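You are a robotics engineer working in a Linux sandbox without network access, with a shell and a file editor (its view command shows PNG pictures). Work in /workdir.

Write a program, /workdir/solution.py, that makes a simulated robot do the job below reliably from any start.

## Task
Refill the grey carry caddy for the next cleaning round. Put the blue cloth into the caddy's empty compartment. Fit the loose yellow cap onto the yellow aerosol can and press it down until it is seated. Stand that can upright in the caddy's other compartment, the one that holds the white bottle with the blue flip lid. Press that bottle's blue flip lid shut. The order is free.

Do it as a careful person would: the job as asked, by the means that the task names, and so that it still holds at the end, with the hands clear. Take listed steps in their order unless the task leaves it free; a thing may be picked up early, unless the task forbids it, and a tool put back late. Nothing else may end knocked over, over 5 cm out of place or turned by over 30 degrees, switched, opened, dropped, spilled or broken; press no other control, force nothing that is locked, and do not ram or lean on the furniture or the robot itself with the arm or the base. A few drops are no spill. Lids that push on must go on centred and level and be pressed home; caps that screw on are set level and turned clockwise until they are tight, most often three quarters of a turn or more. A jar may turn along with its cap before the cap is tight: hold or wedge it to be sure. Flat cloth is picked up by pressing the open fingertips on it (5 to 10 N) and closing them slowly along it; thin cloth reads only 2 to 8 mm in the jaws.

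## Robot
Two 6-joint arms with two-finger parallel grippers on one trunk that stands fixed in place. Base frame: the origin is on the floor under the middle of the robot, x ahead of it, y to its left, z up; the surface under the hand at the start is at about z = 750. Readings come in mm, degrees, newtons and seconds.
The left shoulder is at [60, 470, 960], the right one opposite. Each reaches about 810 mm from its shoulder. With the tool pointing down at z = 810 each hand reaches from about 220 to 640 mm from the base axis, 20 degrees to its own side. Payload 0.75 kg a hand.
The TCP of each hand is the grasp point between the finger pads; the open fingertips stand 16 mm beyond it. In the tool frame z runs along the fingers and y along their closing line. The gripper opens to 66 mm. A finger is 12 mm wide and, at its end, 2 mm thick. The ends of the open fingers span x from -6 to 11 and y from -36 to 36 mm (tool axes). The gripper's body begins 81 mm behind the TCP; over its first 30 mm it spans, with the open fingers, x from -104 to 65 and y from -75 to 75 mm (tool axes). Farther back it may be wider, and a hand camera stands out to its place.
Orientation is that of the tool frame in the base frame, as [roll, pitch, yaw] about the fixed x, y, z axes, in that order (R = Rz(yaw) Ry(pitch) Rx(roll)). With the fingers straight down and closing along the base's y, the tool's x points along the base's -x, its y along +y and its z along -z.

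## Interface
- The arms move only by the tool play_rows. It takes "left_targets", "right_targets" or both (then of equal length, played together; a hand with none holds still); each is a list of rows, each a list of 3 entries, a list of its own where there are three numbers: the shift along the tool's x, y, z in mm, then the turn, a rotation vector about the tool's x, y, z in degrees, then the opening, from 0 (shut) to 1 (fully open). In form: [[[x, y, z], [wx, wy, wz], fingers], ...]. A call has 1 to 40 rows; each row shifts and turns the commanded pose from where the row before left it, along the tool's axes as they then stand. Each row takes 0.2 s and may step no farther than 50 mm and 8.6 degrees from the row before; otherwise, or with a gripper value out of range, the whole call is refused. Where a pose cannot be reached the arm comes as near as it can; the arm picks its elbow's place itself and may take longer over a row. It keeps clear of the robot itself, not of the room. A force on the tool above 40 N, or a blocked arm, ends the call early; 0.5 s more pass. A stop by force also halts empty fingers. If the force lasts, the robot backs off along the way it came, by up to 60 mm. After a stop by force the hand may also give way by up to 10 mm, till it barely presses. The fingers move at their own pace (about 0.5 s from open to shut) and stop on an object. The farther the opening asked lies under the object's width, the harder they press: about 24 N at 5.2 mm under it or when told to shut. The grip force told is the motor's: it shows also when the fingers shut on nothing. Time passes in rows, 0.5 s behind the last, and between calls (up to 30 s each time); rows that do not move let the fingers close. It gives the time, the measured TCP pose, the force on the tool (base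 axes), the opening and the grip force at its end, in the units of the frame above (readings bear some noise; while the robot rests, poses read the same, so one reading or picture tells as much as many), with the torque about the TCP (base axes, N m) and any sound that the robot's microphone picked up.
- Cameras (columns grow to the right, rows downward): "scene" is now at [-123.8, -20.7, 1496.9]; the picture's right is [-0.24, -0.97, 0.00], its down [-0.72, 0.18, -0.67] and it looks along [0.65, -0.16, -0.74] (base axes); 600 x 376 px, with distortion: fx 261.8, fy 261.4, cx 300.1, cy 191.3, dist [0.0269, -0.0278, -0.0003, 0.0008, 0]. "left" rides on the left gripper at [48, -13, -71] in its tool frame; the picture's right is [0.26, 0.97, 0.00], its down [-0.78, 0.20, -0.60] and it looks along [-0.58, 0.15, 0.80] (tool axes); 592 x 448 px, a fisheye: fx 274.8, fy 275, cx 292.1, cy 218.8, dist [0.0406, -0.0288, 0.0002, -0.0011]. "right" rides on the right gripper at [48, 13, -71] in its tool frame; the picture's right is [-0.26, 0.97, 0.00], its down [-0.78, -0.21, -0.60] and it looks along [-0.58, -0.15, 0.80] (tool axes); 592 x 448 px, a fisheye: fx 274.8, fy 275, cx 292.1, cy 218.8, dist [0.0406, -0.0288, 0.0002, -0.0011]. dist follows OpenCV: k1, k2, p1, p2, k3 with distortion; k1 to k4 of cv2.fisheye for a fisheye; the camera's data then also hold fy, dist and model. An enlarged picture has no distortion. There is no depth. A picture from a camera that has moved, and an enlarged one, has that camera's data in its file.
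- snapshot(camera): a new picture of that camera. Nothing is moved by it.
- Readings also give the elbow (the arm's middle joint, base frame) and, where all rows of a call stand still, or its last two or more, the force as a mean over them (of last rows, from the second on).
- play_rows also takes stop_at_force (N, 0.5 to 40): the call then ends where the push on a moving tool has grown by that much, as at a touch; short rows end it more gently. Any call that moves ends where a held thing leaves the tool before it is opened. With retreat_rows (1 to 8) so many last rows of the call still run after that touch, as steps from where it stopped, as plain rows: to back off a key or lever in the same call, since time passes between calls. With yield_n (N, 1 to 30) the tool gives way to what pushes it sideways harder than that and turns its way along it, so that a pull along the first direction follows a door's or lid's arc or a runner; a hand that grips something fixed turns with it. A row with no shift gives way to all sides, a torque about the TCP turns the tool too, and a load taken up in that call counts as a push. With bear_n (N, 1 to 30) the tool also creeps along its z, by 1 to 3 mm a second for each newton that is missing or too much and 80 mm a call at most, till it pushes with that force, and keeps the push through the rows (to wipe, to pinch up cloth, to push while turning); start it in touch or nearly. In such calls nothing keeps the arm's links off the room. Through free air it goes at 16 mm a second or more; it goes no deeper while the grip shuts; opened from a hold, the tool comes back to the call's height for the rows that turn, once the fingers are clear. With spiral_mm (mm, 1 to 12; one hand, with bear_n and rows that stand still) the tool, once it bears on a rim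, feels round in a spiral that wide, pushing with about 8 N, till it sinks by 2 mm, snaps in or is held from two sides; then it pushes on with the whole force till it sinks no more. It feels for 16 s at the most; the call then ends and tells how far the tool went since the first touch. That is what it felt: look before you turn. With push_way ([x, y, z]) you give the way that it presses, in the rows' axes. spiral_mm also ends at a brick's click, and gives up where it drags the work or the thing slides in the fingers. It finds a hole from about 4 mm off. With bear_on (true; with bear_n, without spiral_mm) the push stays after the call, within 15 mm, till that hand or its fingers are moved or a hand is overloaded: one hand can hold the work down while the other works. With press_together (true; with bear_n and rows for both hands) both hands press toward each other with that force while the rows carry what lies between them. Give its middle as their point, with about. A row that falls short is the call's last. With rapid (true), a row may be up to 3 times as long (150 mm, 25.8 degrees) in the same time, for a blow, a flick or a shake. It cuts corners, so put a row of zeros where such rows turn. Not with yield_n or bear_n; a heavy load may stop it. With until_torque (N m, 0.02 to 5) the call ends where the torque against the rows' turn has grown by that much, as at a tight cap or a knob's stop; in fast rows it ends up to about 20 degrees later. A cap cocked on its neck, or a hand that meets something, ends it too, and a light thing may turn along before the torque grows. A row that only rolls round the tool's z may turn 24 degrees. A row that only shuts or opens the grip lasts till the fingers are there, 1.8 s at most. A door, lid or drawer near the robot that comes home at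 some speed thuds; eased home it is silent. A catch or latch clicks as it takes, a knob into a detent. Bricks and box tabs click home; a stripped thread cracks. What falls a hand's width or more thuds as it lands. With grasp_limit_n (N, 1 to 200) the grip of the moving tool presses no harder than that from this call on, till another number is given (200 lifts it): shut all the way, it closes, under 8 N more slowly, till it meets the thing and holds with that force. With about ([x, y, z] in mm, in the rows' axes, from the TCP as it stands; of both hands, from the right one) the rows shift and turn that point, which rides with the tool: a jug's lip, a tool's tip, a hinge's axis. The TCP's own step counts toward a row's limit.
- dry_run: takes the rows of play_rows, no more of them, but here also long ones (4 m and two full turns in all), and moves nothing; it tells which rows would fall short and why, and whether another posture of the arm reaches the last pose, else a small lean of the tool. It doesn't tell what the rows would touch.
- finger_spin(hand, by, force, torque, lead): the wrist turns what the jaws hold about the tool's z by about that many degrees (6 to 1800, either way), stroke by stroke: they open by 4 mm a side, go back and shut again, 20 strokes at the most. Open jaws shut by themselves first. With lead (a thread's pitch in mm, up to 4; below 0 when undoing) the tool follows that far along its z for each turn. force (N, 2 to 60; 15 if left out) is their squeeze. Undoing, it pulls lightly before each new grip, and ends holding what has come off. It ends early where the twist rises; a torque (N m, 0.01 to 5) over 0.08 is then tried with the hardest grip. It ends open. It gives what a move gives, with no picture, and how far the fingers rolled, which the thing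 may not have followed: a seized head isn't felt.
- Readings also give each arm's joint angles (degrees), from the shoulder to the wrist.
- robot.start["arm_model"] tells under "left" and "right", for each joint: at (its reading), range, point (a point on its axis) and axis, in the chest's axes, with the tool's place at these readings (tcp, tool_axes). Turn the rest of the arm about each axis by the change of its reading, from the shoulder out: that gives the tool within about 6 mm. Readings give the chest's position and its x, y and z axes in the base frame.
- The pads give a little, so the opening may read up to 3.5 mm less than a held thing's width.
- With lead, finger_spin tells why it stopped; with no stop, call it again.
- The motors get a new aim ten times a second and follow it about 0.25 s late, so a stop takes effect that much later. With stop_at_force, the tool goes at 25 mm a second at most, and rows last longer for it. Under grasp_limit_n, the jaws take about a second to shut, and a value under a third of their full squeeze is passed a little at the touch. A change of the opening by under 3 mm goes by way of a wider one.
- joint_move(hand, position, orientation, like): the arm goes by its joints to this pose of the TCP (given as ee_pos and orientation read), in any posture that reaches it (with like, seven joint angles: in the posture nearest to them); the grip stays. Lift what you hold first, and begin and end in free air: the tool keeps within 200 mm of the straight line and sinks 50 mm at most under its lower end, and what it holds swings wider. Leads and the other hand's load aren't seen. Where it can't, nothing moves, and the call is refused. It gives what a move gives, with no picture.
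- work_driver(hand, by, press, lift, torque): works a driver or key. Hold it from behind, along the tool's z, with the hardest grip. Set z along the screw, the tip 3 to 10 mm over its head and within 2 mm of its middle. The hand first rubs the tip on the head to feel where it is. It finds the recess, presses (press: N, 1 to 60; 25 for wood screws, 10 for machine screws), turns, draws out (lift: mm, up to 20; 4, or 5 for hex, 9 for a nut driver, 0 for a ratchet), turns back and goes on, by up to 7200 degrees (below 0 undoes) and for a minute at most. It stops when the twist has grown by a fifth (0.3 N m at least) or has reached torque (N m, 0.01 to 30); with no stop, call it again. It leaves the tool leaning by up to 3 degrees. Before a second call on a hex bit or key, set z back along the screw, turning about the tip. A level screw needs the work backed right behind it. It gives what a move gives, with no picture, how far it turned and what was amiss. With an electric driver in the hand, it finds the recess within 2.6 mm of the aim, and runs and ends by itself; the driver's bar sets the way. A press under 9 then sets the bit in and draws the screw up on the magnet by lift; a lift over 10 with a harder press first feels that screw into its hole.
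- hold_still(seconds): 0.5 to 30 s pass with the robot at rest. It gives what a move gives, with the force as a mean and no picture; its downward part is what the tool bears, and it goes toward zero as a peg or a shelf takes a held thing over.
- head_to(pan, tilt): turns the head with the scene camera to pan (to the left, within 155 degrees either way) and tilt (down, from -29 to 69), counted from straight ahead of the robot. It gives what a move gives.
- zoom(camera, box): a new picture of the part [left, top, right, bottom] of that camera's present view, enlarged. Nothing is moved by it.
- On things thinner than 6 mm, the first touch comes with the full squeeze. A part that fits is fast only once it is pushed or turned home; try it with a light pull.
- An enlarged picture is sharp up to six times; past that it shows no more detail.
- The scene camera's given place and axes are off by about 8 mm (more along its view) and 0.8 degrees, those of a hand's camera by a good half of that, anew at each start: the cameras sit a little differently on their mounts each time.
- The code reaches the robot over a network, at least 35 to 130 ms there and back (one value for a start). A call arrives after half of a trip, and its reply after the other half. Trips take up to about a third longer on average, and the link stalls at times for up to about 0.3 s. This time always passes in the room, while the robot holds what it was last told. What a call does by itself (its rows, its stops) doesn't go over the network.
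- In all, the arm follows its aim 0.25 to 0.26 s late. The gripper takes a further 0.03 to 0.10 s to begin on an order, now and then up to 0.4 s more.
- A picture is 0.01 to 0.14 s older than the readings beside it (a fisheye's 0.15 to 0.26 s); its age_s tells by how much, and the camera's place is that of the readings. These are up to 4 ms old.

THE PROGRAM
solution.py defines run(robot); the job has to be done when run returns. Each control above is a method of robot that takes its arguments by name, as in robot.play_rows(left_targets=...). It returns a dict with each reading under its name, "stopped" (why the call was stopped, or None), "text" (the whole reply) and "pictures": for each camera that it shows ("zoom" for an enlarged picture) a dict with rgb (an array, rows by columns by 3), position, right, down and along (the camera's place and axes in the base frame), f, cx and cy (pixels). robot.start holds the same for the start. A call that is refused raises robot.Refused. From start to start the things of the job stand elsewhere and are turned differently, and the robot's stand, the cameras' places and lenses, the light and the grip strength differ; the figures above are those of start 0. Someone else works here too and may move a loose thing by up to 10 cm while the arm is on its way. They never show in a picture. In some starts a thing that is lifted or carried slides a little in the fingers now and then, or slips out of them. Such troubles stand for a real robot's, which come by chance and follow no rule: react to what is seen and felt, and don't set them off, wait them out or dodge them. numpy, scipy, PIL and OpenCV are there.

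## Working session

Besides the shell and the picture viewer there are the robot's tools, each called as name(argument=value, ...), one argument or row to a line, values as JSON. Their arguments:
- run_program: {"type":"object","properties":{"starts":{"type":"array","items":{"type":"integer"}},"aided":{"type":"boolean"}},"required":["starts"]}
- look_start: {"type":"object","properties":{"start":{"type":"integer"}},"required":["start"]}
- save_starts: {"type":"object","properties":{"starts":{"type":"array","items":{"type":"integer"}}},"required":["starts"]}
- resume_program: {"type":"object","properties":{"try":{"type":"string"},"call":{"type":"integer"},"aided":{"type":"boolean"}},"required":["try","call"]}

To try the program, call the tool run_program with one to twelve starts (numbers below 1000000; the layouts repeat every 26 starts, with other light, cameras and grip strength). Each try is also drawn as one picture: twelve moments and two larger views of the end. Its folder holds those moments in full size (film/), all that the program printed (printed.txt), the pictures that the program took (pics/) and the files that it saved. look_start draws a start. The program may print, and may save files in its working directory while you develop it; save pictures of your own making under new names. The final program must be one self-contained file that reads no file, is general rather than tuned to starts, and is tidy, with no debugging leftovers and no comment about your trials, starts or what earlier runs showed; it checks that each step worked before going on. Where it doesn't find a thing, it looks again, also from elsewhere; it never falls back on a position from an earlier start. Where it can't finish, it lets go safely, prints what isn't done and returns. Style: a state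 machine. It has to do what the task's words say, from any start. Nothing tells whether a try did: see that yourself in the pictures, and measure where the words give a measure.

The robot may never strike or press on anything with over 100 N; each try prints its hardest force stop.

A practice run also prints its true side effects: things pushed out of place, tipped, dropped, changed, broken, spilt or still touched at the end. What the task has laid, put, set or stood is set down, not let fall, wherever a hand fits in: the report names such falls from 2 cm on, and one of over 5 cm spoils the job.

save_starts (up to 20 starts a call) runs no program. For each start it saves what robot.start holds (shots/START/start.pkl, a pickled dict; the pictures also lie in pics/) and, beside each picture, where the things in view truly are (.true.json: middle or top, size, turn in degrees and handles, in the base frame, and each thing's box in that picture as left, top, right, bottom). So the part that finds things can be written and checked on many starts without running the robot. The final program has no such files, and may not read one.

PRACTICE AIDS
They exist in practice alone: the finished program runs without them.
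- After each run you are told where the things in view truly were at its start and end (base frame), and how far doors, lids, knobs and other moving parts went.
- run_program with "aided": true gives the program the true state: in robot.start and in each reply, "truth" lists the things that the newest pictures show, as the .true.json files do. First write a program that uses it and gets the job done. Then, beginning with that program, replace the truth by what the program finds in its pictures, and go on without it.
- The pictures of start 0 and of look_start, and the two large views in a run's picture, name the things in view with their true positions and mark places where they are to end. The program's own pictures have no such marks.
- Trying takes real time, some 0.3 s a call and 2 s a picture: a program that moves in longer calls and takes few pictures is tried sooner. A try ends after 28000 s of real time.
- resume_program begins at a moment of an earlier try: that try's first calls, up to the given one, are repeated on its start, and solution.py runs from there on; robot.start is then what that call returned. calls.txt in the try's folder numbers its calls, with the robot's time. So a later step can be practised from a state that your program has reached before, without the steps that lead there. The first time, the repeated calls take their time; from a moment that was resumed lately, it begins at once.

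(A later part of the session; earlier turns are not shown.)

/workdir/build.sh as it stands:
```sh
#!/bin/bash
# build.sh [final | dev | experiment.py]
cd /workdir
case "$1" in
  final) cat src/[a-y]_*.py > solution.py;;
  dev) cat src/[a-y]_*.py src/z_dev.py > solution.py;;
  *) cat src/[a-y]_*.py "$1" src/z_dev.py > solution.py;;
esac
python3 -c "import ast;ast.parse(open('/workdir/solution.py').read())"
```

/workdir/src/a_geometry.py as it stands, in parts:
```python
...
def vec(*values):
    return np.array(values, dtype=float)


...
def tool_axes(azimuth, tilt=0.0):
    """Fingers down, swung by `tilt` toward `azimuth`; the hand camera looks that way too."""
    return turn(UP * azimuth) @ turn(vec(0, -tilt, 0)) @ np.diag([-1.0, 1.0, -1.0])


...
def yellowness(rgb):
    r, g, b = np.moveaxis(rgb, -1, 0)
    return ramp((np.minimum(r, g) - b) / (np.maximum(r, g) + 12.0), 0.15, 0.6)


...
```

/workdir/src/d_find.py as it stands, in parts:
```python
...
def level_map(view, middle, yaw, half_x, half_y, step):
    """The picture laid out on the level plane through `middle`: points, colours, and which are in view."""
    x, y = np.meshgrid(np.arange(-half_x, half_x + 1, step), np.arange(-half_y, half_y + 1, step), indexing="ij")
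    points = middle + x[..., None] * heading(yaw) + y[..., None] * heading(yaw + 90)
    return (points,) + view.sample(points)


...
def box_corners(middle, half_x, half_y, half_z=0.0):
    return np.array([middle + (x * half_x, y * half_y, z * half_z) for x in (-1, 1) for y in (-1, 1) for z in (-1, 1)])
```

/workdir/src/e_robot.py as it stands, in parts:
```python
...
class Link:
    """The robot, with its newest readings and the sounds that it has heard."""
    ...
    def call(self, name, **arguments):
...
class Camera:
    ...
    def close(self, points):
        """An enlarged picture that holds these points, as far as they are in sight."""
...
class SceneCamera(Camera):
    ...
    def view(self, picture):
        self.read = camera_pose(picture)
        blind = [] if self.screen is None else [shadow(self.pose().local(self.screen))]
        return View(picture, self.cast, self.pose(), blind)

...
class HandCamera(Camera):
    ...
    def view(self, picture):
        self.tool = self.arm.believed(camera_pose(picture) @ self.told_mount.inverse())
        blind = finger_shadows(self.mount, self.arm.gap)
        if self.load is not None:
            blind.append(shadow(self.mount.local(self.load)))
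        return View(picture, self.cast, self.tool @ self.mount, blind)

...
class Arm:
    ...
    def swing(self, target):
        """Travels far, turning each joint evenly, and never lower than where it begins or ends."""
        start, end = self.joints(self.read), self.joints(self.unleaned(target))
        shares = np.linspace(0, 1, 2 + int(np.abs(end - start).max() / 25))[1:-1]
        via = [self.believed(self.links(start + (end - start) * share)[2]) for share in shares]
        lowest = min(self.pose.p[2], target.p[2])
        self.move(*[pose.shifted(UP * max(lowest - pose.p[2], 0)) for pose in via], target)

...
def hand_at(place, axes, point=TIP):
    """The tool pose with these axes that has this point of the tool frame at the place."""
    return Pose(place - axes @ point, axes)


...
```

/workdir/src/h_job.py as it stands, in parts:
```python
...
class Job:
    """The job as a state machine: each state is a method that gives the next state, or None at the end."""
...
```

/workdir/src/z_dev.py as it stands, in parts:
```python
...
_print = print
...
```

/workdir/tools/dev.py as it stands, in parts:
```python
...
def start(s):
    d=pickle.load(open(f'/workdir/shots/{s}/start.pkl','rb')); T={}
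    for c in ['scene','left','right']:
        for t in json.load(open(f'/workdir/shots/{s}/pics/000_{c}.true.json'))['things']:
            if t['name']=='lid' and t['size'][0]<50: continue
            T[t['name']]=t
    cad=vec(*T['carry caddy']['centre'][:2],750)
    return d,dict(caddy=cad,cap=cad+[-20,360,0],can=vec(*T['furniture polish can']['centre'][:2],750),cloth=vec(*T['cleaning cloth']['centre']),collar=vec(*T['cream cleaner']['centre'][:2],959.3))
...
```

View /workdir/view/a.png

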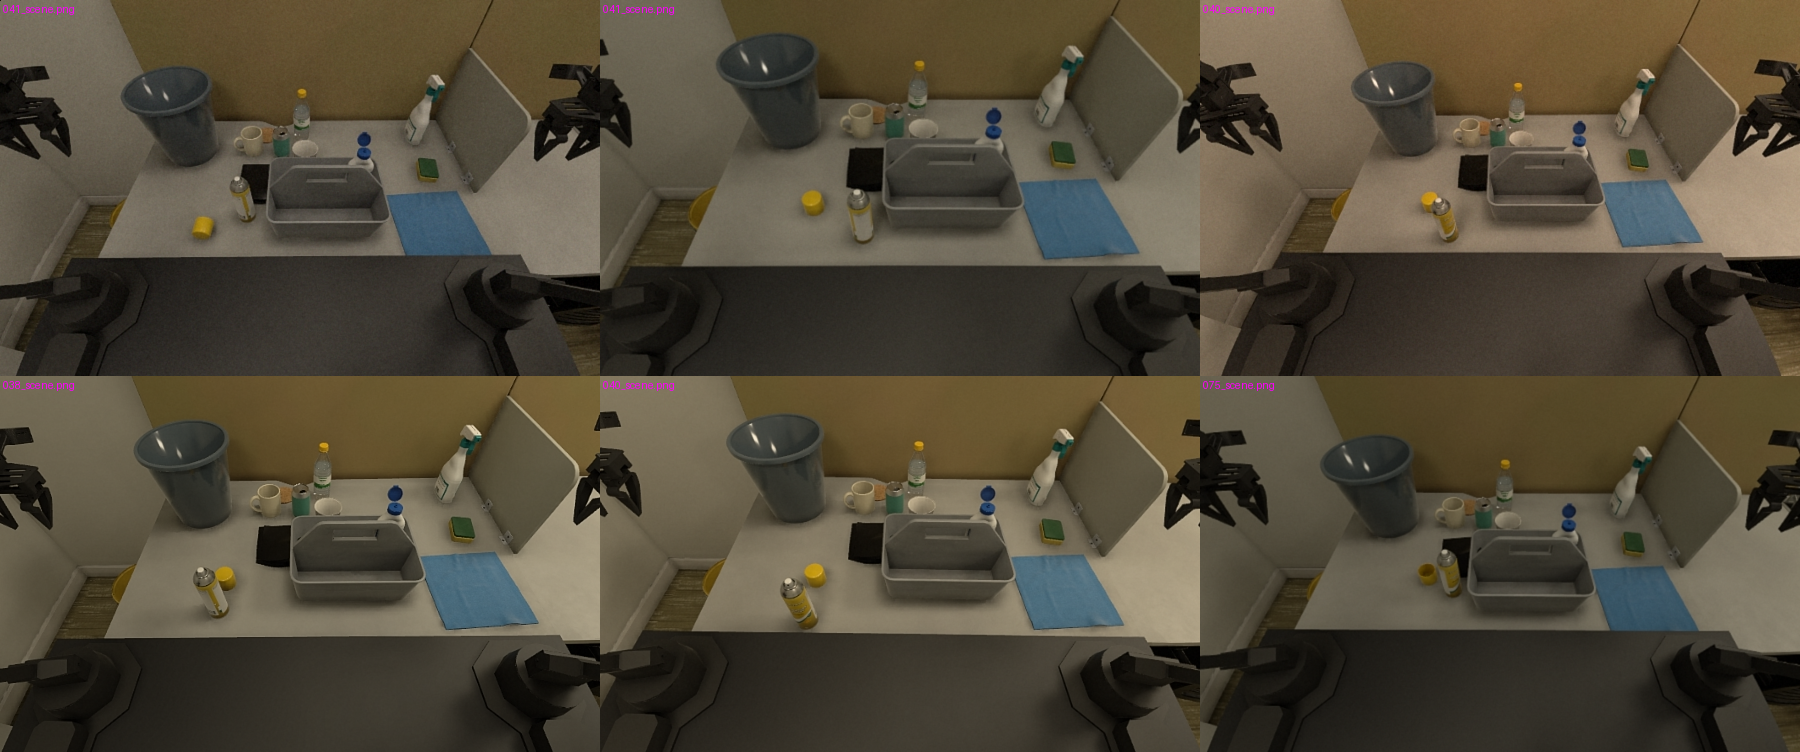

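```bash
cd /workdir && tail -3 runs/023_start0/calls.txt runs/023_start13/calls.txt | cut -c1-150; cat > exp8.py <<'E'
def run(robot):
    import types
    J = Job(robot)
    r = J.link.call('snapshot', camera='scene')
    v = J.scene.view(r['pictures']['scene'])
    pts, rgb, seen = level_map(v, vec(370, 300, 777), 0, 150, 130, 3.0)
    y = cv2.blur(yellowness(rgb) * seen, (13, 13)); c = pts[np.unravel_index(np.argmax(y), y.shape)]
    _print(c)
    J.scene.close(box_corners(c, 60, 60, 40))
    h = J.left
    for az, tilt, d in ((-30, 10, 260), (-30, 10, 130), (-30, 45, 130), (-110, 45, 130)):
        R = tool_axes(az, tilt)
        h.swing(hand_at(c, R, vec(-60 if d > 200 else 0, 0, d)))
        h.camera.close(box_corners(c, 50, 50, 40))
E
cat >> src/z_dev.py <<'E'
_linit = Link.__init__
def _linit2(self, robot):
    st = robot.start
    if 'arm_model' not in st or len(st.get('pictures', {})) < 3:
        st = dict(robot.hold_still(seconds=0.5)); st['pictures'] = {c: robot.snapshot(camera=c)['pictures'][c] for c in ('scene', 'left', 'right')}
        st['arm_model'] = _pk.load(open('/workdir/shots/0/start.pkl', 'rb'))['arm_model'] if 'arm_model' not in robot.start else robot.start['arm_model']
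        robot.start = st
    _linit(self, robot)
Link.__init__ = _linit2
E
./build.sh exp8.py
```

```text
tail: option used in invalid context -- 3
```

resume_program(
  try="023_start0",
  call=35,
)

```text
start 0: the program ran to its end; ended at 53 s after 14 calls; force stops 0; side effects: none; picture: runs/024_start0/film.png
truly, at the start (base frame, mm): cleaning cloth middle [320.0, -452.0, 753.0], its own corners [[183.0, -332.0, 753.0], [200.0, -588.0, 753.0], [457.0, -572.0, 754.0], [440.0, -315.0, 755.0]], 100% lying open; caddy top [332.0, -90.0, 755.0], turned -90.0 degrees; furniture polish can middle [360.0, 166.0, 847.0], turned 116.0 degrees; cream cleaner flip lid middle [482.0, -201.0, 977.0], turned to 120.0 degrees (shut 0.0, open 150.0); cream cleaner middle [449.0, -201.0, 857.0], turned -90.0 degrees; carry caddy middle [390.0, -90.0, 856.0], turned -90.0 degrees; lid middle [370.0, 270.0, 776.0], turned -90.0 degrees
truly, at the end (base frame, mm): cleaning cloth middle [320.0, -452.0, 753.0], its own corners [[183.0, -332.0, 753.0], [200.0, -588.0, 753.0], [457.0, -572.0, 754.0], [440.0, -315.0, 755.0]], 100% lying open; caddy top [332.0, -90.0, 755.0], turned -90.0 degrees; furniture polish can middle [360.0, 166.0, 847.0], turned 116.0 degrees; cream cleaner flip lid middle [482.0, -201.0, 977.0], turned to 120.0 degrees (shut 0.0, open 150.0); lid middle [297.0, 295.0, 779.0], turned -92.0 degrees; spare bin bag middle [509.0, 125.0, 758.0]; grey bin middle [680.0, 420.0, 891.0], turned -90.0 degrees; mug middle [670.0, 190.0, 797.0], turned 110.0 degrees
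truly, parts that move: cream cleaner flip lid turns from 0 (shut) to 150 (open) degrees: 120 at the start, 120 to 120 on the way, 120 at the end
[304. 308. 777.]
```

resume_program(
  try="023_start13",
  call=63,
)

```text
start 13: the program ran to its end; ended at 90 s after 14 calls; force stops 0; side effects: polish/cap was dropped, not set down; picture: runs/025_start13/film.png
truly, at the start (base frame, mm): cleaning cloth middle [320.0, -452.0, 753.0], its own corners [[182.0, -332.0, 753.0], [199.0, -588.0, 753.0], [457.0, -572.0, 754.0], [440.0, -315.0, 755.0]], 100% lying open; caddy top [331.0, -90.0, 755.0], turned -90.0 degrees; furniture polish can middle [352.0, 148.0, 847.0], turned -29.0 degrees; cream cleaner flip lid middle [482.0, -201.0, 976.0], turned to 120.1 degrees (shut 0.0, open 150.0); cream cleaner middle [448.0, -200.0, 857.0], turned -90.0 degrees; carry caddy middle [390.0, -90.0, 856.0], turned -90.0 degrees; lid middle [370.0, 270.0, 776.0], turned -90.0 degrees
truly, at the end (base frame, mm): cleaning cloth middle [320.0, -452.0, 753.0], its own corners [[182.0, -332.0, 753.0], [199.0, -588.0, 753.0], [457.0, -572.0, 754.0], [440.0, -315.0, 755.0]], 100% lying open; caddy top [331.0, -90.0, 755.0], turned -90.0 degrees; furniture polish can middle [352.0, 148.0, 847.0], turned -29.0 degrees; cream cleaner flip lid middle [482.0, -201.0, 976.0], turned to 120.1 degrees (shut 0.0, open 150.0); lid middle [398.0, 234.0, 776.0], turned 178.0 degrees; grey bin middle [680.0, 420.0, 891.0], turned -90.0 degrees; spare bin bag middle [505.0, 123.0, 762.0]; mug middle [670.0, 190.0, 797.0], turned 110.0 degrees; empty can middle [660.0, 60.0, 807.0], turned -90.0 degrees; paper cup middle [570.0, -30.0, 806.0], turned -90.0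 degrees; coaster middle [770.0, 130.0, 753.0], turned -90.0 degrees; carry caddy middle [390.0, -90.0, 856.0], turned -90.0 degrees
truly, parts that move: cream cleaner flip lid turns from 0 (shut) to 150 (open) degrees: 120.1 at the start, 120.1 to 120.1 on the way, 120.1 at the end
[421. 248. 777.]
```

```bash
cd /workdir && ls && wc -l src/* && cat build.sh && ls runs | tail -30 && ls runs/024_start0/pics runs/025_start13/pics
```

```text
bak
build.sh
exp1.py
exp2.py
exp3.py
exp4.py
exp5.py
exp6.py
exp7.py
exp8.py
pics
runs
shots
solution.py
src
start0
tools
view
  194 src/a_geometry.py
  162 src/b_fit.py
  162 src/c_models.py
  154 src/d_find.py
  267 src/e_robot.py
   69 src/f_plan.py
  155 src/g_job.py
  395 src/h_job.py
   86 src/z_dev.py
 1644 total
#!/bin/bash
# build.sh [final | dev | experiment.py]
cd /workdir
case "$1" in
  final) cat src/[a-y]_*.py > solution.py;;
  dev) cat src/[a-y]_*.py src/z_dev.py > solution.py;;
  *) cat src/[a-y]_*.py "$1" src/z_dev.py > solution.py;;
esac
python3 -c "import ast;ast.parse(open('/workdir/solution.py').read())"
020_start5
020_start8
021_start40
021_start41
021_start42
021_start43
021_start44
021_start45
021_start46
021_start47
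022_start43
022_start45
022_start46
022_start48
022_start49
022_start50
022_start51
022_start52
022_start53
022_start54
022_start55
022_start56
023_start0
023_start13
023_start2
023_start4
023_start6
023_start9
024_start0
025_start13
runs/024_start0/pics:
042_scene.json
042_scene.png
044_scene.json
044_scene.png
045_left.json
045_left.png
046_right.json
046_right.png
047_scene.json
047_scene.png
048_zoom.json
048_zoom.png
050_zoom.json
050_zoom.png
052_zoom.json
052_zoom.png
055_zoom.json
055_zoom.png
058_zoom.json
058_zoom.png

runs/025_start13/pics:
076_scene.json
076_scene.png
078_scene.json
078_scene.png
079_left.json
079_left.png
080_right.json
080_right.png
081_scene.json
081_scene.png
082_zoom.json
082_zoom.png
084_zoom.json
084_zoom.png
086_zoom.json
086_zoom.png
089_zoom.json
089_zoom.png
092_zoom.json
092_zoom.png
```

```bash
cd /workdir && cat src/a_*.py src/b_*.py src/c_*.py
```

```text
import cv2
import numpy as np
from scipy.spatial import cKDTree
from scipy.spatial.transform import Rotation

AHEAD, LEFT, UP = np.eye(3)
TABLE_Z = 750.0


# ---------------------------------------------------------------- geometry

def vec(*values):
    return np.array(values, dtype=float)


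def norm(v):
    return float(np.linalg.norm(v))


def unit(v):
    return v / np.maximum(np.linalg.norm(v, axis=-1, keepdims=True), 1e-9)


def turn(rotvec):
    """Rotation matrix of a rotation vector in degrees."""
    return Rotation.from_rotvec(rotvec, degrees=True).as_matrix()


def turn_vector(matrix):
    return Rotation.from_matrix(matrix).as_rotvec(degrees=True)


def turn_onto(a, b):
    """Smallest rotation that takes direction a to direction b."""
    return turn(unit(np.cross(a, b)) * angle_between(a, b))


def angle_between(a, b):
    return float(np.degrees(np.arctan2(norm(np.cross(a, b)), np.dot(a, b))))


def heading(azimuth):
    return vec(np.cos(np.radians(azimuth)), np.sin(np.radians(azimuth)), 0.0)


def azimuth_of(v):
    return float(np.degrees(np.arctan2(v[1], v[0])))


def wrap(angle, period=360.0):
    return (angle + period / 2) % period - period / 2


def tool_axes(azimuth, tilt=0.0):
    """Fingers down, swung by `tilt` toward `azimuth`; the hand camera looks that way too."""
    return turn(UP * azimuth) @ turn(vec(0, -tilt, 0)) @ np.diag([-1.0, 1.0, -1.0])


class Pose:
    """A place `p` and axes `R` (columns)."""

    def __init__(self, p, R=None):
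        self.p = np.array(p, dtype=float)
        self.R = np.eye(3) if R is None else np.array(R, dtype=float)

    def __matmul__(self, other):
        return Pose(self.place(other.p), self.R @ other.R)

    def inverse(self):
        return Pose(-self.R.T @ self.p, self.R.T)

    def place(self, points):
        return np.asarray(points, dtype=float) @ self.R.T + self.p

    def local(self, points):
        return (np.asarray(points, dtype=float) - self.p) @ self.R

    def shifted(self, shift):
        return Pose(self.p + shift, self.R)

    @property
    def axis(self):
        return self.R[:, 2]

    @property
    def yaw(self):
        return azimuth_of(self.R[:, 0])


def turned_about(point, rotation):
    """The motion that turns everything about this point."""
    return Pose(point - rotation @ point, rotation)


# ---------------------------------------------------------------- pictures

class Lens:
    """Maps points in a camera's axes to pixels."""

    def __init__(self, picture):
        self.model, self.dist = picture.get("model"), picture.get("dist")
        self.focal = vec(picture["f"], picture.get("fy", picture["f"]))
        self.centre = vec(picture["cx"], picture["cy"])
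        self.size = vec(*np.shape(picture["rgb"])[1::-1])

    def project(self, points):
        x, y, z = np.moveaxis(points, -1, 0)
        k = self.dist
        if self.model == "fisheye":
            r = np.hypot(x, y) + 1e-9
            t = np.minimum(np.arctan2(r, z), 1.4)
            scale = t * (1 + k[0] * t ** 2 + k[1] * t ** 4 + k[2] * t ** 6 + k[3] * t ** 8) / r
            a, b = x * scale, y * scale
        else:
            a, b = x / np.maximum(z, 1e-3), y / np.maximum(z, 1e-3)
            if self.model is not None:
                r2 = np.minimum(a * a + b * b, 2.2)
                scale = 1 + k[0] * r2 + k[1] * r2 ** 2 + k[4] * r2 ** 3
                a, b = (a * scale + 2 * k[2] * a * b + k[3] * (r2 + 2 * a * a),
                        b * scale + 2 * k[3] * a * b + k[2] * (r2 + 2 * b * b))
        return np.stack([a, b], axis=-1) * self.focal + self.centre


def camera_pose(picture):
    u, _, v = np.linalg.svd(np.array([picture[k] for k in ("right", "down", "along")], dtype=float).T)
    return Pose(picture["position"], u @ v)


class View:
    """A picture, freed of its colour cast, with the pose of its camera and the cones in which that is blind."""

    def __init__(self, picture, cast=1.0, pose=None, blind=()):
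        self.lens, self.blind = Lens(picture), blind
        self.pose = camera_pose(picture) if pose is None else pose
        self.rgb = cv2.GaussianBlur(np.asarray(picture["rgb"], dtype=np.float32) / np.float32(cast), (0, 0), 0.7)
        self.usable = np.ones(self.rgb.shape[:2], dtype=np.uint8)
        if self.lens.model == "fisheye":
            rows, columns = np.indices(self.usable.shape)
            self.usable[np.hypot(columns - picture["cx"], rows - picture["cy"]) > 1.09 * picture["f"]] = 0

    def project(self, points):
        return self.lens.project(self.pose.local(points))

    def sample(self, points):
        """Colours at these points, and whether each lies in the usable part of the picture."""
        uv = np.clip(self.project(points), -9.0, 9999.0).astype(np.float32)
        flat = uv.reshape(-1, 2)
        padded = np.pad(flat, ((0, -len(flat) % 512), (0, 0))).reshape(-1, 512, 2)
        colour = cv2.remap(self.rgb, padded, None, cv2.INTER_LINEAR, borderMode=cv2.BORDER_REPLICATE)
        seen = cv2.remap(self.usable, padded, None, cv2.INTER_NEAREST)
        seen = seen.ravel()[:len(flat)].reshape(uv.shape[:-1]) > 0
        for planes in self.blind:
            seen &= (unit(self.pose.local(points)) @ planes.T).max(axis=-1) > 0.008
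        return colour.reshape(-1, 3)[:len(flat)].reshape(uv.shape[:-1] + (3,)), seen


def shadow(points):
    """The planes that bound what a convex thing hides from a camera, in whose axes its points are given."""
    rays = unit(points)
    corners = rays[cv2.convexHull((rays[:, :2] / rays[:, 2:]).astype(np.float32), returnPoints=False).ravel()]
    normals = unit(np.cross(corners, np.roll(corners, 1, axis=0)))
    return -normals * np.sign(normals @ rays.mean(axis=0))[:, None]


def colour_cast(picture):
    """The colour that grey things have in this picture."""
    pixels = cv2.blur(np.asarray(picture["rgb"], dtype=np.float32), (3, 3)).reshape(-1, 3)
    top = pixels.max(axis=1)
    grey = pixels[(top > 70) & (top < 245) & (top - pixels.min(axis=1) < 0.38 * top)]
    return np.median(grey / grey.mean(axis=1, keepdims=True), axis=0) if len(grey) > 500 else np.ones(3)


def ramp(value, low, high):
    return np.clip((value - low) / (high - low), 0.0, 1.0)


def yellowness(rgb):
    r, g, b = np.moveaxis(rgb, -1, 0)
    return ramp((np.minimum(r, g) - b) / (np.maximum(r, g) + 12.0), 0.15, 0.6)


def blueness(rgb):
    """The deep blue of the bottle's collar and lid."""
    r, g, b = np.moveaxis(rgb, -1, 0)
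    return ramp((b - r) / (b + 8.0), 0.2, 0.5) * ramp((b - g) / (b + 8.0), 0.26, 0.36)


def is_cloth(rgb):
    r, g, b = np.moveaxis(rgb, -1, 0)
    return (b > 25) & (r < 0.64 * b) & (g > 0.645 * b) & (g < 0.85 * b)


def brightness(rgb):
    return np.log(rgb.mean(axis=-1) + 8.0)


# ---------------------------------------------------------------- fitting outlines to pictures

class Outline:
    """Edge points of a model: place, direction of the edge, and the side on which its colour fades."""

    def __init__(self, eye, parts):
        parts = [part for part in parts if len(part[1])]
        self.colour = np.concatenate([np.full(len(p), COLOURS.index(c)) for c, p, _, _ in parts])
        self.points = np.concatenate([p for _, p, _, _ in parts])
        self.along = unit(np.concatenate([np.broadcast_to(t, p.shape) for _, p, t, _ in parts]))
        outward = np.concatenate([np.broadcast_to(o, p.shape) for _, p, _, o in parts])
        across = unit(np.cross(self.points - eye, self.along))
        self.across = across * np.sign(np.sum(across * outward, axis=1))[:, None]


def darkness(rgb):
    return np.clip(rgb.max(axis=-1), 0.0, 90.0) / -50.0


def contrast(rgb):
    """Marks edges that may show as any change of colour."""
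    return np.zeros(rgb.shape[:-1], dtype=np.float32)


COLOURS = [yellowness, blueness, brightness, darkness, contrast]


def line(colour, start, end, outward, count):
    start, end = np.asarray(start, dtype=float), np.asarray(end, dtype=float)
    return colour, start + np.linspace(0, 1, count)[:, None] * (end - start), end - start, np.asarray(outward, float)


def arc(colour, radius, z, middle, half_angle, outward, count):
    """Part of a circle round the model's axis; `outward` is (radial, axial)."""
    a = middle + np.linspace(-half_angle, half_angle, count)
    radial = np.stack([np.cos(a), np.sin(a), 0 * a], axis=1)
    return colour, radial * radius + UP * z, np.cross(UP, radial), radial * outward[0] + UP * outward[1]


def facing(eye, radius):
    """Middle and half width of the side of a cylinder that faces the eye."""
    return np.arctan2(eye[1], eye[0]), np.arccos(min(radius / max(np.hypot(eye[0], eye[1]), 1e-6), 1.0))


def cylinder_sides(colour, eye, radius, low, high, count, taper=0.0):
    """Both silhouette lines of a cylinder whose radius shrinks by `taper` for each mm of height."""
    middle, half = facing(eye, radius - taper * eye[2])
    if half < 0.2:
        return []
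    sides = [heading(np.degrees(middle + s * half)) for s in (-1, 1)]
    return [line(colour, side * (radius - taper * low) + UP * low, side * (radius - taper * high) + UP * high,
                 side, count) for side in sides]


def rounded_edge(colour, eye, radius, top, fillet, count, slopes=(0.1, 1.7)):
    """Silhouette of a cylinder's rounded top edge, where its surface faces upward by an angle within `slopes`."""
    a = np.arctan2(eye[1], eye[0]) + np.pi + np.linspace(-np.pi, np.pi, count, endpoint=False)
    radial = np.stack([np.cos(a), np.sin(a), 0 * a], axis=1)
    core = radial * (radius - fillet) + UP * (top - fillet)
    out, up = np.sum((eye - core) * radial, axis=1), (eye - core)[:, 2]
    slope = np.arctan2(up, out) - np.where(up > 0, 1, -1) * np.arccos(np.minimum(fillet / np.hypot(out, up), 1.0))
    keep = (slope > slopes[0]) & (slope < slopes[1])
    normal = radial * np.cos(slope)[:, None] + UP * np.sin(slope)[:, None]
    return colour, (core + normal * fillet)[keep], np.cross(UP, radial)[keep], normal[keep]


def channels(outline, rgb):
    """Each edge point's own colour measure; the first axis of `rgb` runs over the points."""
    values = np.zeros(rgb.shape[:-1], dtype=np.float32)
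    for index in np.unique(outline.colour):
        values[outline.colour == index] = COLOURS[index](rgb[outline.colour == index])
    return values


def find_edges(view, pose, outline, reach):
    """Offset (mm) and strength of the model's edge near each outline point, and which points are in view."""
    points, across, along = pose.place(outline.points), outline.across @ pose.R.T, outline.along @ pose.R.T
    pixel = 1.0 / np.maximum(np.linalg.norm(view.project(points + across) - view.project(points), axis=1), 1e-3)
    step = np.maximum(0.75 * pixel, reach / 14.0)
    ticks = np.arange(-17, 18)
    grid = (points[:, None, None] + (step[:, None] * ticks)[..., None, None] * across[:, None, None]
            + (step[:, None, None, None] * vec(-2, 0, 2)[:, None]) * along[:, None, None])
    rgb, seen = view.sample(grid)
    rgb, seen = rgb.mean(axis=2), seen.all(axis=2)
    values = channels(outline, rgb)
    fall = (values[:, :-4] + values[:, 1:-3] - values[:, 3:-1] - values[:, 4:]) / 2
    change = np.linalg.norm(np.sqrt(rgb[:, 1:-3] + 4) - np.sqrt(rgb[:, 3:-1] + 4), axis=2)
    fall = np.where((outline.colour == COLOURS.index(contrast))[:, None], 0.15 * change, fall)
    fall = np.where(seen[:, :-4] & seen[:, 4:], np.maximum(fall, 0.0), 0.0)
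    response = np.sqrt(fall) * change
    distance = ticks[2:-2] * step[:, None] / np.maximum(reach, 2.5 * step)[:, None]
    best = 1 + np.argmax((response * np.exp(-distance ** 2) * (np.abs(distance) < 1.2))[:, 1:-1], axis=1)
    rows = np.arange(len(best))
    before, peak, after = (response[rows, best + i] for i in (-1, 0, 1))
    offset = (ticks[2:-2][best] + np.clip(0.5 * (after - before) / np.maximum(2 * peak - before - after, 1e-6), -1, 1))
    strength = np.where(peak >= np.maximum(before, after), fall[rows, best], 0.0)
    return offset * step, strength, seen[:, 14:21].all(axis=1), pixel


class Fit:
    """A fitted pose, the share of its visible outline that the pictures confirm, and the share that is visible."""

    def __init__(self, pose, support, visible):
        self.pose, self.support, self.visible = pose, support, visible


def refine(views, model, pose, spread, reaches=(5, 4, 3, 2, 1.5, 1), prior=None):
    """Fits the model's outline to edges; `spread` is the prior's freedom (x, y, z in mm, three turns in degrees)."""
    prior = pose if prior is None else prior
    support = visible = 0.0
    for reach in reaches:
        found = []
        for view in views:
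            eye = pose.local(view.pose.p)
            outline = Outline(eye, model(eye))
            offset, strength, seen, pixel = find_edges(view, pose, outline, reach)
            arm, across = outline.points @ pose.R.T, outline.across @ pose.R.T
            found.append((np.hstack([across, np.radians(np.cross(arm, across))]), offset,
                          np.clip(strength / 0.12 - 0.3, 0.0, 1.0) * seen, seen, pixel))
        jacobian, offset, weight, seen, pixel = (np.concatenate(column) for column in zip(*found))
        noise = np.maximum(0.8 * pixel, 0.2)
        drift = np.concatenate([pose.p - prior.p, turn_vector(pose.R @ prior.R.T)])
        stiffness = np.diag(1.0 / np.asarray(spread, dtype=float) ** 2)
        move = np.zeros(6)
        for width in (1.2, 0.9, 0.7, 0.5, 0.5):
            error = (offset - jacobian @ move) / np.maximum(width * reach, 2.5 * noise)
            w = weight * np.maximum(1 - error ** 2, 0.0) ** 2 / (3 * noise) ** 2
            move = np.linalg.solve((jacobian.T * w) @ jacobian + stiffness, (jacobian.T * w) @ offset - stiffness @ drift)
        pose = Pose(pose.p + move[:3], turn(move[3:]) @ pose.R)
        agrees = (np.abs(offset - jacobian @ move) < np.maximum(2 * noise, 0.7)) & (weight > 0.5)
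        support, visible = agrees.sum() / max(seen.sum(), 0.3 * len(seen)), seen.mean()
    return Fit(pose, support, visible)


def outline_scores(view, model, pose, shifts, width, ceiling=0.6):
    """How well the colours fall off across the outline when the model is moved by each of the shifts."""
    eye = pose.local(view.pose.p)
    outline = Outline(eye, model(eye))
    points, across = pose.place(outline.points), outline.across @ pose.R.T * width
    inner, seen = view.sample((points - across)[:, None] + shifts)
    outer, seen_too = view.sample((points + across)[:, None] + shifts)
    fall = np.clip(channels(outline, inner) - channels(outline, outer), -0.3 * ceiling, ceiling) / ceiling
    change = 0.4 * ramp(np.linalg.norm(np.sqrt(inner + 4) - np.sqrt(outer + 4), axis=2), 0.3, 2.5)
    fall = np.where((outline.colour == COLOURS.index(contrast))[:, None], change, fall)
    seen &= seen_too
    return (fall * seen).sum(axis=0) / np.maximum(seen.sum(axis=0), 0.6 * len(points))


def level_grid(radius, step):
    ticks = np.arange(-round(radius / step), round(radius / step) + 1) * float(step)
    return np.array([(x, y, 0.0) for x in ticks for y in ticks])


def peaks(scores, places, count, apart):
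    """Indices of the best scores whose places lie well apart."""
    scores, chosen = scores.copy(), []
    while len(chosen) < count and scores.max() > 0:
        chosen.append(int(np.argmax(scores)))
        scores[np.linalg.norm(places - places[chosen[-1]], axis=1) < apart] = 0
    return chosen


# ---------------------------------------------------------------- the things' shapes (mm)

CAP_RADIUS, CAP_HEIGHT, CAP_FILLET, CAP_TAPER = 28.5, 51.8, 4.3, 0.029
CAN_RADIUS, CAN_HEIGHT, CAP_SEAT = 27.8, 195.4, 164.2
DOME_TOP, DOME_FILLET, RING_RADIUS, RING_TOP, NOZZLE_RADIUS, FOOT_RADIUS = 189.8, 33.5, 16.5, 184.1, 7.9, 28.3
LABEL_LOW, LABEL_HIGH, LABEL_BAND = 3.4, 162.7, 16.0
CADDY_HALF_LENGTH, CADDY_HALF_WIDTH, CADDY_CORNER = 180.0, 129.7, 34.3
RIM_HEIGHT, RIM_BAND, CADDY_FLOOR, WALL_SLOPE, COMPARTMENT_X = 119.0, 6.0, 4.5, 0.138, 58.5
HANDLE_HEIGHT, HANDLE_HALF_LENGTH, DIVIDER_HALF, DIVIDER_SLOPE = 211.4, 99.5, 5.4, 1.25
COLLAR_RADIUS, COLLAR_HEIGHT, COLLAR_TOP = 19.8, 12.8, 209.3
HINGE_X, HINGE_Z, LID_RADIUS, LID_THICKNESS, LID_LOW = 20.0, 2.2, 19.7, 7.9, -1.4
TIP = vec(3.0, -1.2, 16.0)


def finger_edges(gap, side):
    """A fingertip's corners (inner front, inner rear, outer front) and the ways its long edges run."""
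    front = TIP + vec(5.04, side * gap / 2, 0)
    return (front, front - vec(10.08, 0, 0), front + vec(0, side * 1.4, 0),
            vec(0.197, side * 0.451, -1), vec(-0.348, side * 0.096, -1))


def fingers_model(gap):
    """The open fingers as the hand's own camera sees them, in the tool frame."""
    parts = []
    for side in (-1, 1):
        front, rear, outer, front_run, rear_run = finger_edges(gap, side)
        parts += [line(darkness, outer + front_run, outer + 28 * front_run, (1, side, 0), 12),
                  line(darkness, 0.9 * front + 0.1 * rear, 0.1 * front + 0.9 * rear, (0, -side, 1), 10),
                  line(darkness, rear + rear_run, rear + 40 * rear_run, (-1, -side, 0), 12)]
    return lambda eye: parts


def finger_shadows(mount, gap):
    """For each finger, the planes (camera axes) that bound what it hides."""
    shadows = []
    for side in (-1, 1):
        front, rear, outer, front_run, rear_run = finger_edges(gap, side)
        inside = mount.local(front + 10 * (front_run + rear_run))
        edges = [(outer, outer + front_run), (front, rear), (rear, rear + rear_run)]
        normals = unit(np.array([np.cross(*mount.local(edge)) for edge in edges]))
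        shadows.append(-normals * np.sign(normals @ inside)[:, None])
    return shadows


def cap_model(eye):
    """The cap, from the middle of its open lower end."""
    middle, half = facing(eye, CAP_RADIUS)
    wall = CAP_HEIGHT - CAP_FILLET
    return (cylinder_sides(yellowness, eye, CAP_RADIUS, 2, wall - 1, 14, CAP_TAPER)
            + [arc(yellowness, CAP_RADIUS, 0.0, middle, 0.93 * half, (0, -1), 22),
               rounded_edge(yellowness, eye, CAP_RADIUS - CAP_TAPER * wall, CAP_HEIGHT, CAP_FILLET, 48)])


def can_body(eye):
    """The can's sides and foot, from the middle of its foot."""
    return (cylinder_sides(contrast, eye, CAN_RADIUS, LABEL_LOW, LABEL_HIGH - LABEL_BAND, 18)
            + [rounded_edge(contrast, eye, FOOT_RADIUS, 3.0, 1.5, 36, (-np.pi / 2, -0.05))])


def can_model(eye):
    """The bare can, with its label's yellow upper end, its dome, ring and nozzle."""
    middle, half = facing(eye, CAN_RADIUS)
    return (can_body(eye) + cylinder_sides(yellowness, eye, CAN_RADIUS, LABEL_HIGH - LABEL_BAND + 2, LABEL_HIGH - 2, 4)
            + [arc(yellowness, CAN_RADIUS, LABEL_HIGH, middle, 0.85 * half, (0, 1), 26),
               rounded_edge(contrast, eye, CAN_RADIUS, DOME_TOP, DOME_FILLET, 48, (0.1, 0.8)),
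               rounded_edge(brightness, eye, RING_RADIUS, RING_TOP, 0.5, 32, (-1.2, 0.8)),
               rounded_edge(brightness, eye, NOZZLE_RADIUS, CAN_HEIGHT, 1.5, 20)])


def seated_cap_model(eye):
    """The cap where it sits on the can; its lower edge shows only as a seam."""
    *sides, (_, *seam), top = placed(Pose(UP * CAP_SEAT), cap_model, eye)
    return sides + [(contrast, *seam), top]


def capped_can_model(eye):
    return can_body(eye) + seated_cap_model(eye)


def divider_height(y):
    return HANDLE_HEIGHT - DIVIDER_SLOPE * np.maximum(np.abs(y) - HANDLE_HALF_LENGTH, 0.0)


def caddy_model(eye):
    """The caddy, from the middle of its foot, its length along y: the light bands of its rim and divider."""
    parts = []
    for sx in (-1, 1):
        for sy in (-1, 1):
            for inset, fade in ((RIM_BAND, -1), (0.0, 1)):
                x, y, radius = CADDY_HALF_WIDTH - inset, CADDY_HALF_LENGTH - inset, CADDY_CORNER - inset
                corner = vec(sx * (x - radius), sy * (y - radius), RIM_HEIGHT)
                colour = brightness if fade < 0 else contrast
                _, points, along, outward = arc(colour, radius, 0, np.arctan2(sy, sx), 0.6, (fade, 0), 4)
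                parts += [line(colour, (sx * x, sy * 7, RIM_HEIGHT), (sx * x, corner[1], RIM_HEIGHT), (sx * fade, 0, 0), 12),
                          line(colour, (sx * 18, sy * y, RIM_HEIGHT), (corner[0], sy * y, RIM_HEIGHT), (0, sy * fade, 0), 9),
                          (colour, points + corner, along, outward)]
    parts = [unhidden(eye, part) for part in parts]
    near = np.sign(eye[0]) or 1.0
    for sy in (-1, 1):
        top = [vec(0, sy * y, divider_height(y)) for y in
               (5, HANDLE_HALF_LENGTH - 18, HANDLE_HALF_LENGTH + 12, CADDY_HALF_LENGTH - 14)]
        for sx in (-1, 1):
            colour, side = brightness if sx == near else contrast, vec(sx * DIVIDER_HALF, 0, 0)
            parts += [line(colour, top[0] + side, top[1] + side, side, 9),
                      line(colour, top[2] + side, top[3] + side, side, 9)]
    return parts


def unhidden(eye, part):
    """The part without those of its points that the caddy's divider hides."""
    share = eye[0] / (eye[0] - part[1][:, 0] + 1e-6)
    crossing = eye + share[:, None] * (part[1] - eye)
    return thinned(part, (share < 0) | (share > 1) | (crossing[:, 2] > divider_height(crossing[:, 1]) + 10))


def thinned(part, keep):
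    return (part[0], *(np.broadcast_to(column, part[1].shape)[keep] for column in part[1:]))


def plain_cylinder(colour, eye, radius, height, count):
    """Outer contour of a short cylinder that stands on z = 0."""
    middle, half = facing(eye, radius)
    near_z, far_z = (0.0, height) if eye[2] > height / 2 else (height, 0.0)
    parts = cylinder_sides(colour, eye, radius, 0.15 * height, 0.85 * height, 3)
    parts.append(arc(colour, radius, far_z, middle + np.pi, np.pi - half - 0.1, (1, 0.01 * (far_z - near_z)), count))
    if half > 0.3:
        parts.append(arc(colour, radius, near_z, middle, half - 0.1, (1, 0.01 * (near_z - far_z)), count * 2 // 3))
    return parts


def placed(pose, shape, eye):
    """The parts of `shape` when its frame lies at `pose` in the model's frame."""
    return [(colour, pose.place(points), along @ pose.R.T, outward @ pose.R.T)
            for colour, points, along, outward in shape(pose.local(eye))]


def lid_pose(angle):
    """The flip lid's frame (middle of its lower edge) in the collar's frame."""
    return Pose(vec(HINGE_X, 0, HINGE_Z), turn(LEFT * angle)) @ Pose(vec(-HINGE_X, 0, LID_LOW))


def flip_top_model(angle):
    """The bottle's blue collar with its lid open by this angle, from the middle of its top; the hinge is toward +x."""
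    discs = [(Pose(-UP * COLLAR_HEIGHT), COLLAR_RADIUS, COLLAR_HEIGHT), (lid_pose(angle), LID_RADIUS, LID_THICKNESS)]

    def model(eye):
        parts = []
        for (pose, radius, height), (other, other_radius, other_height) in (discs, discs[::-1]):
            for part in placed(pose, lambda e: plain_cylinder(blueness, e, radius, height, 24), eye):
                rays = other.local(part[1][:, None] + unit(part[1] - eye)[:, None] * np.arange(-60, 60, 1.5)[:, None])
                parts.append(thinned(part, cylinder_distance(rays, other_radius, other_height).min(axis=1) > 1.0))
        return parts
    return model


def cylinder_distance(points, radius, height):
    """How far the points lie from a cylinder that stands on z = 0 (below 0 inside it)."""
    radial = np.hypot(points[..., 0], points[..., 1]) - radius
    axial = np.abs(points[..., 2] - height / 2) - height / 2
    return np.hypot(np.maximum(radial, 0), np.maximum(axial, 0)) + np.minimum(np.maximum(radial, axial), 0)
```

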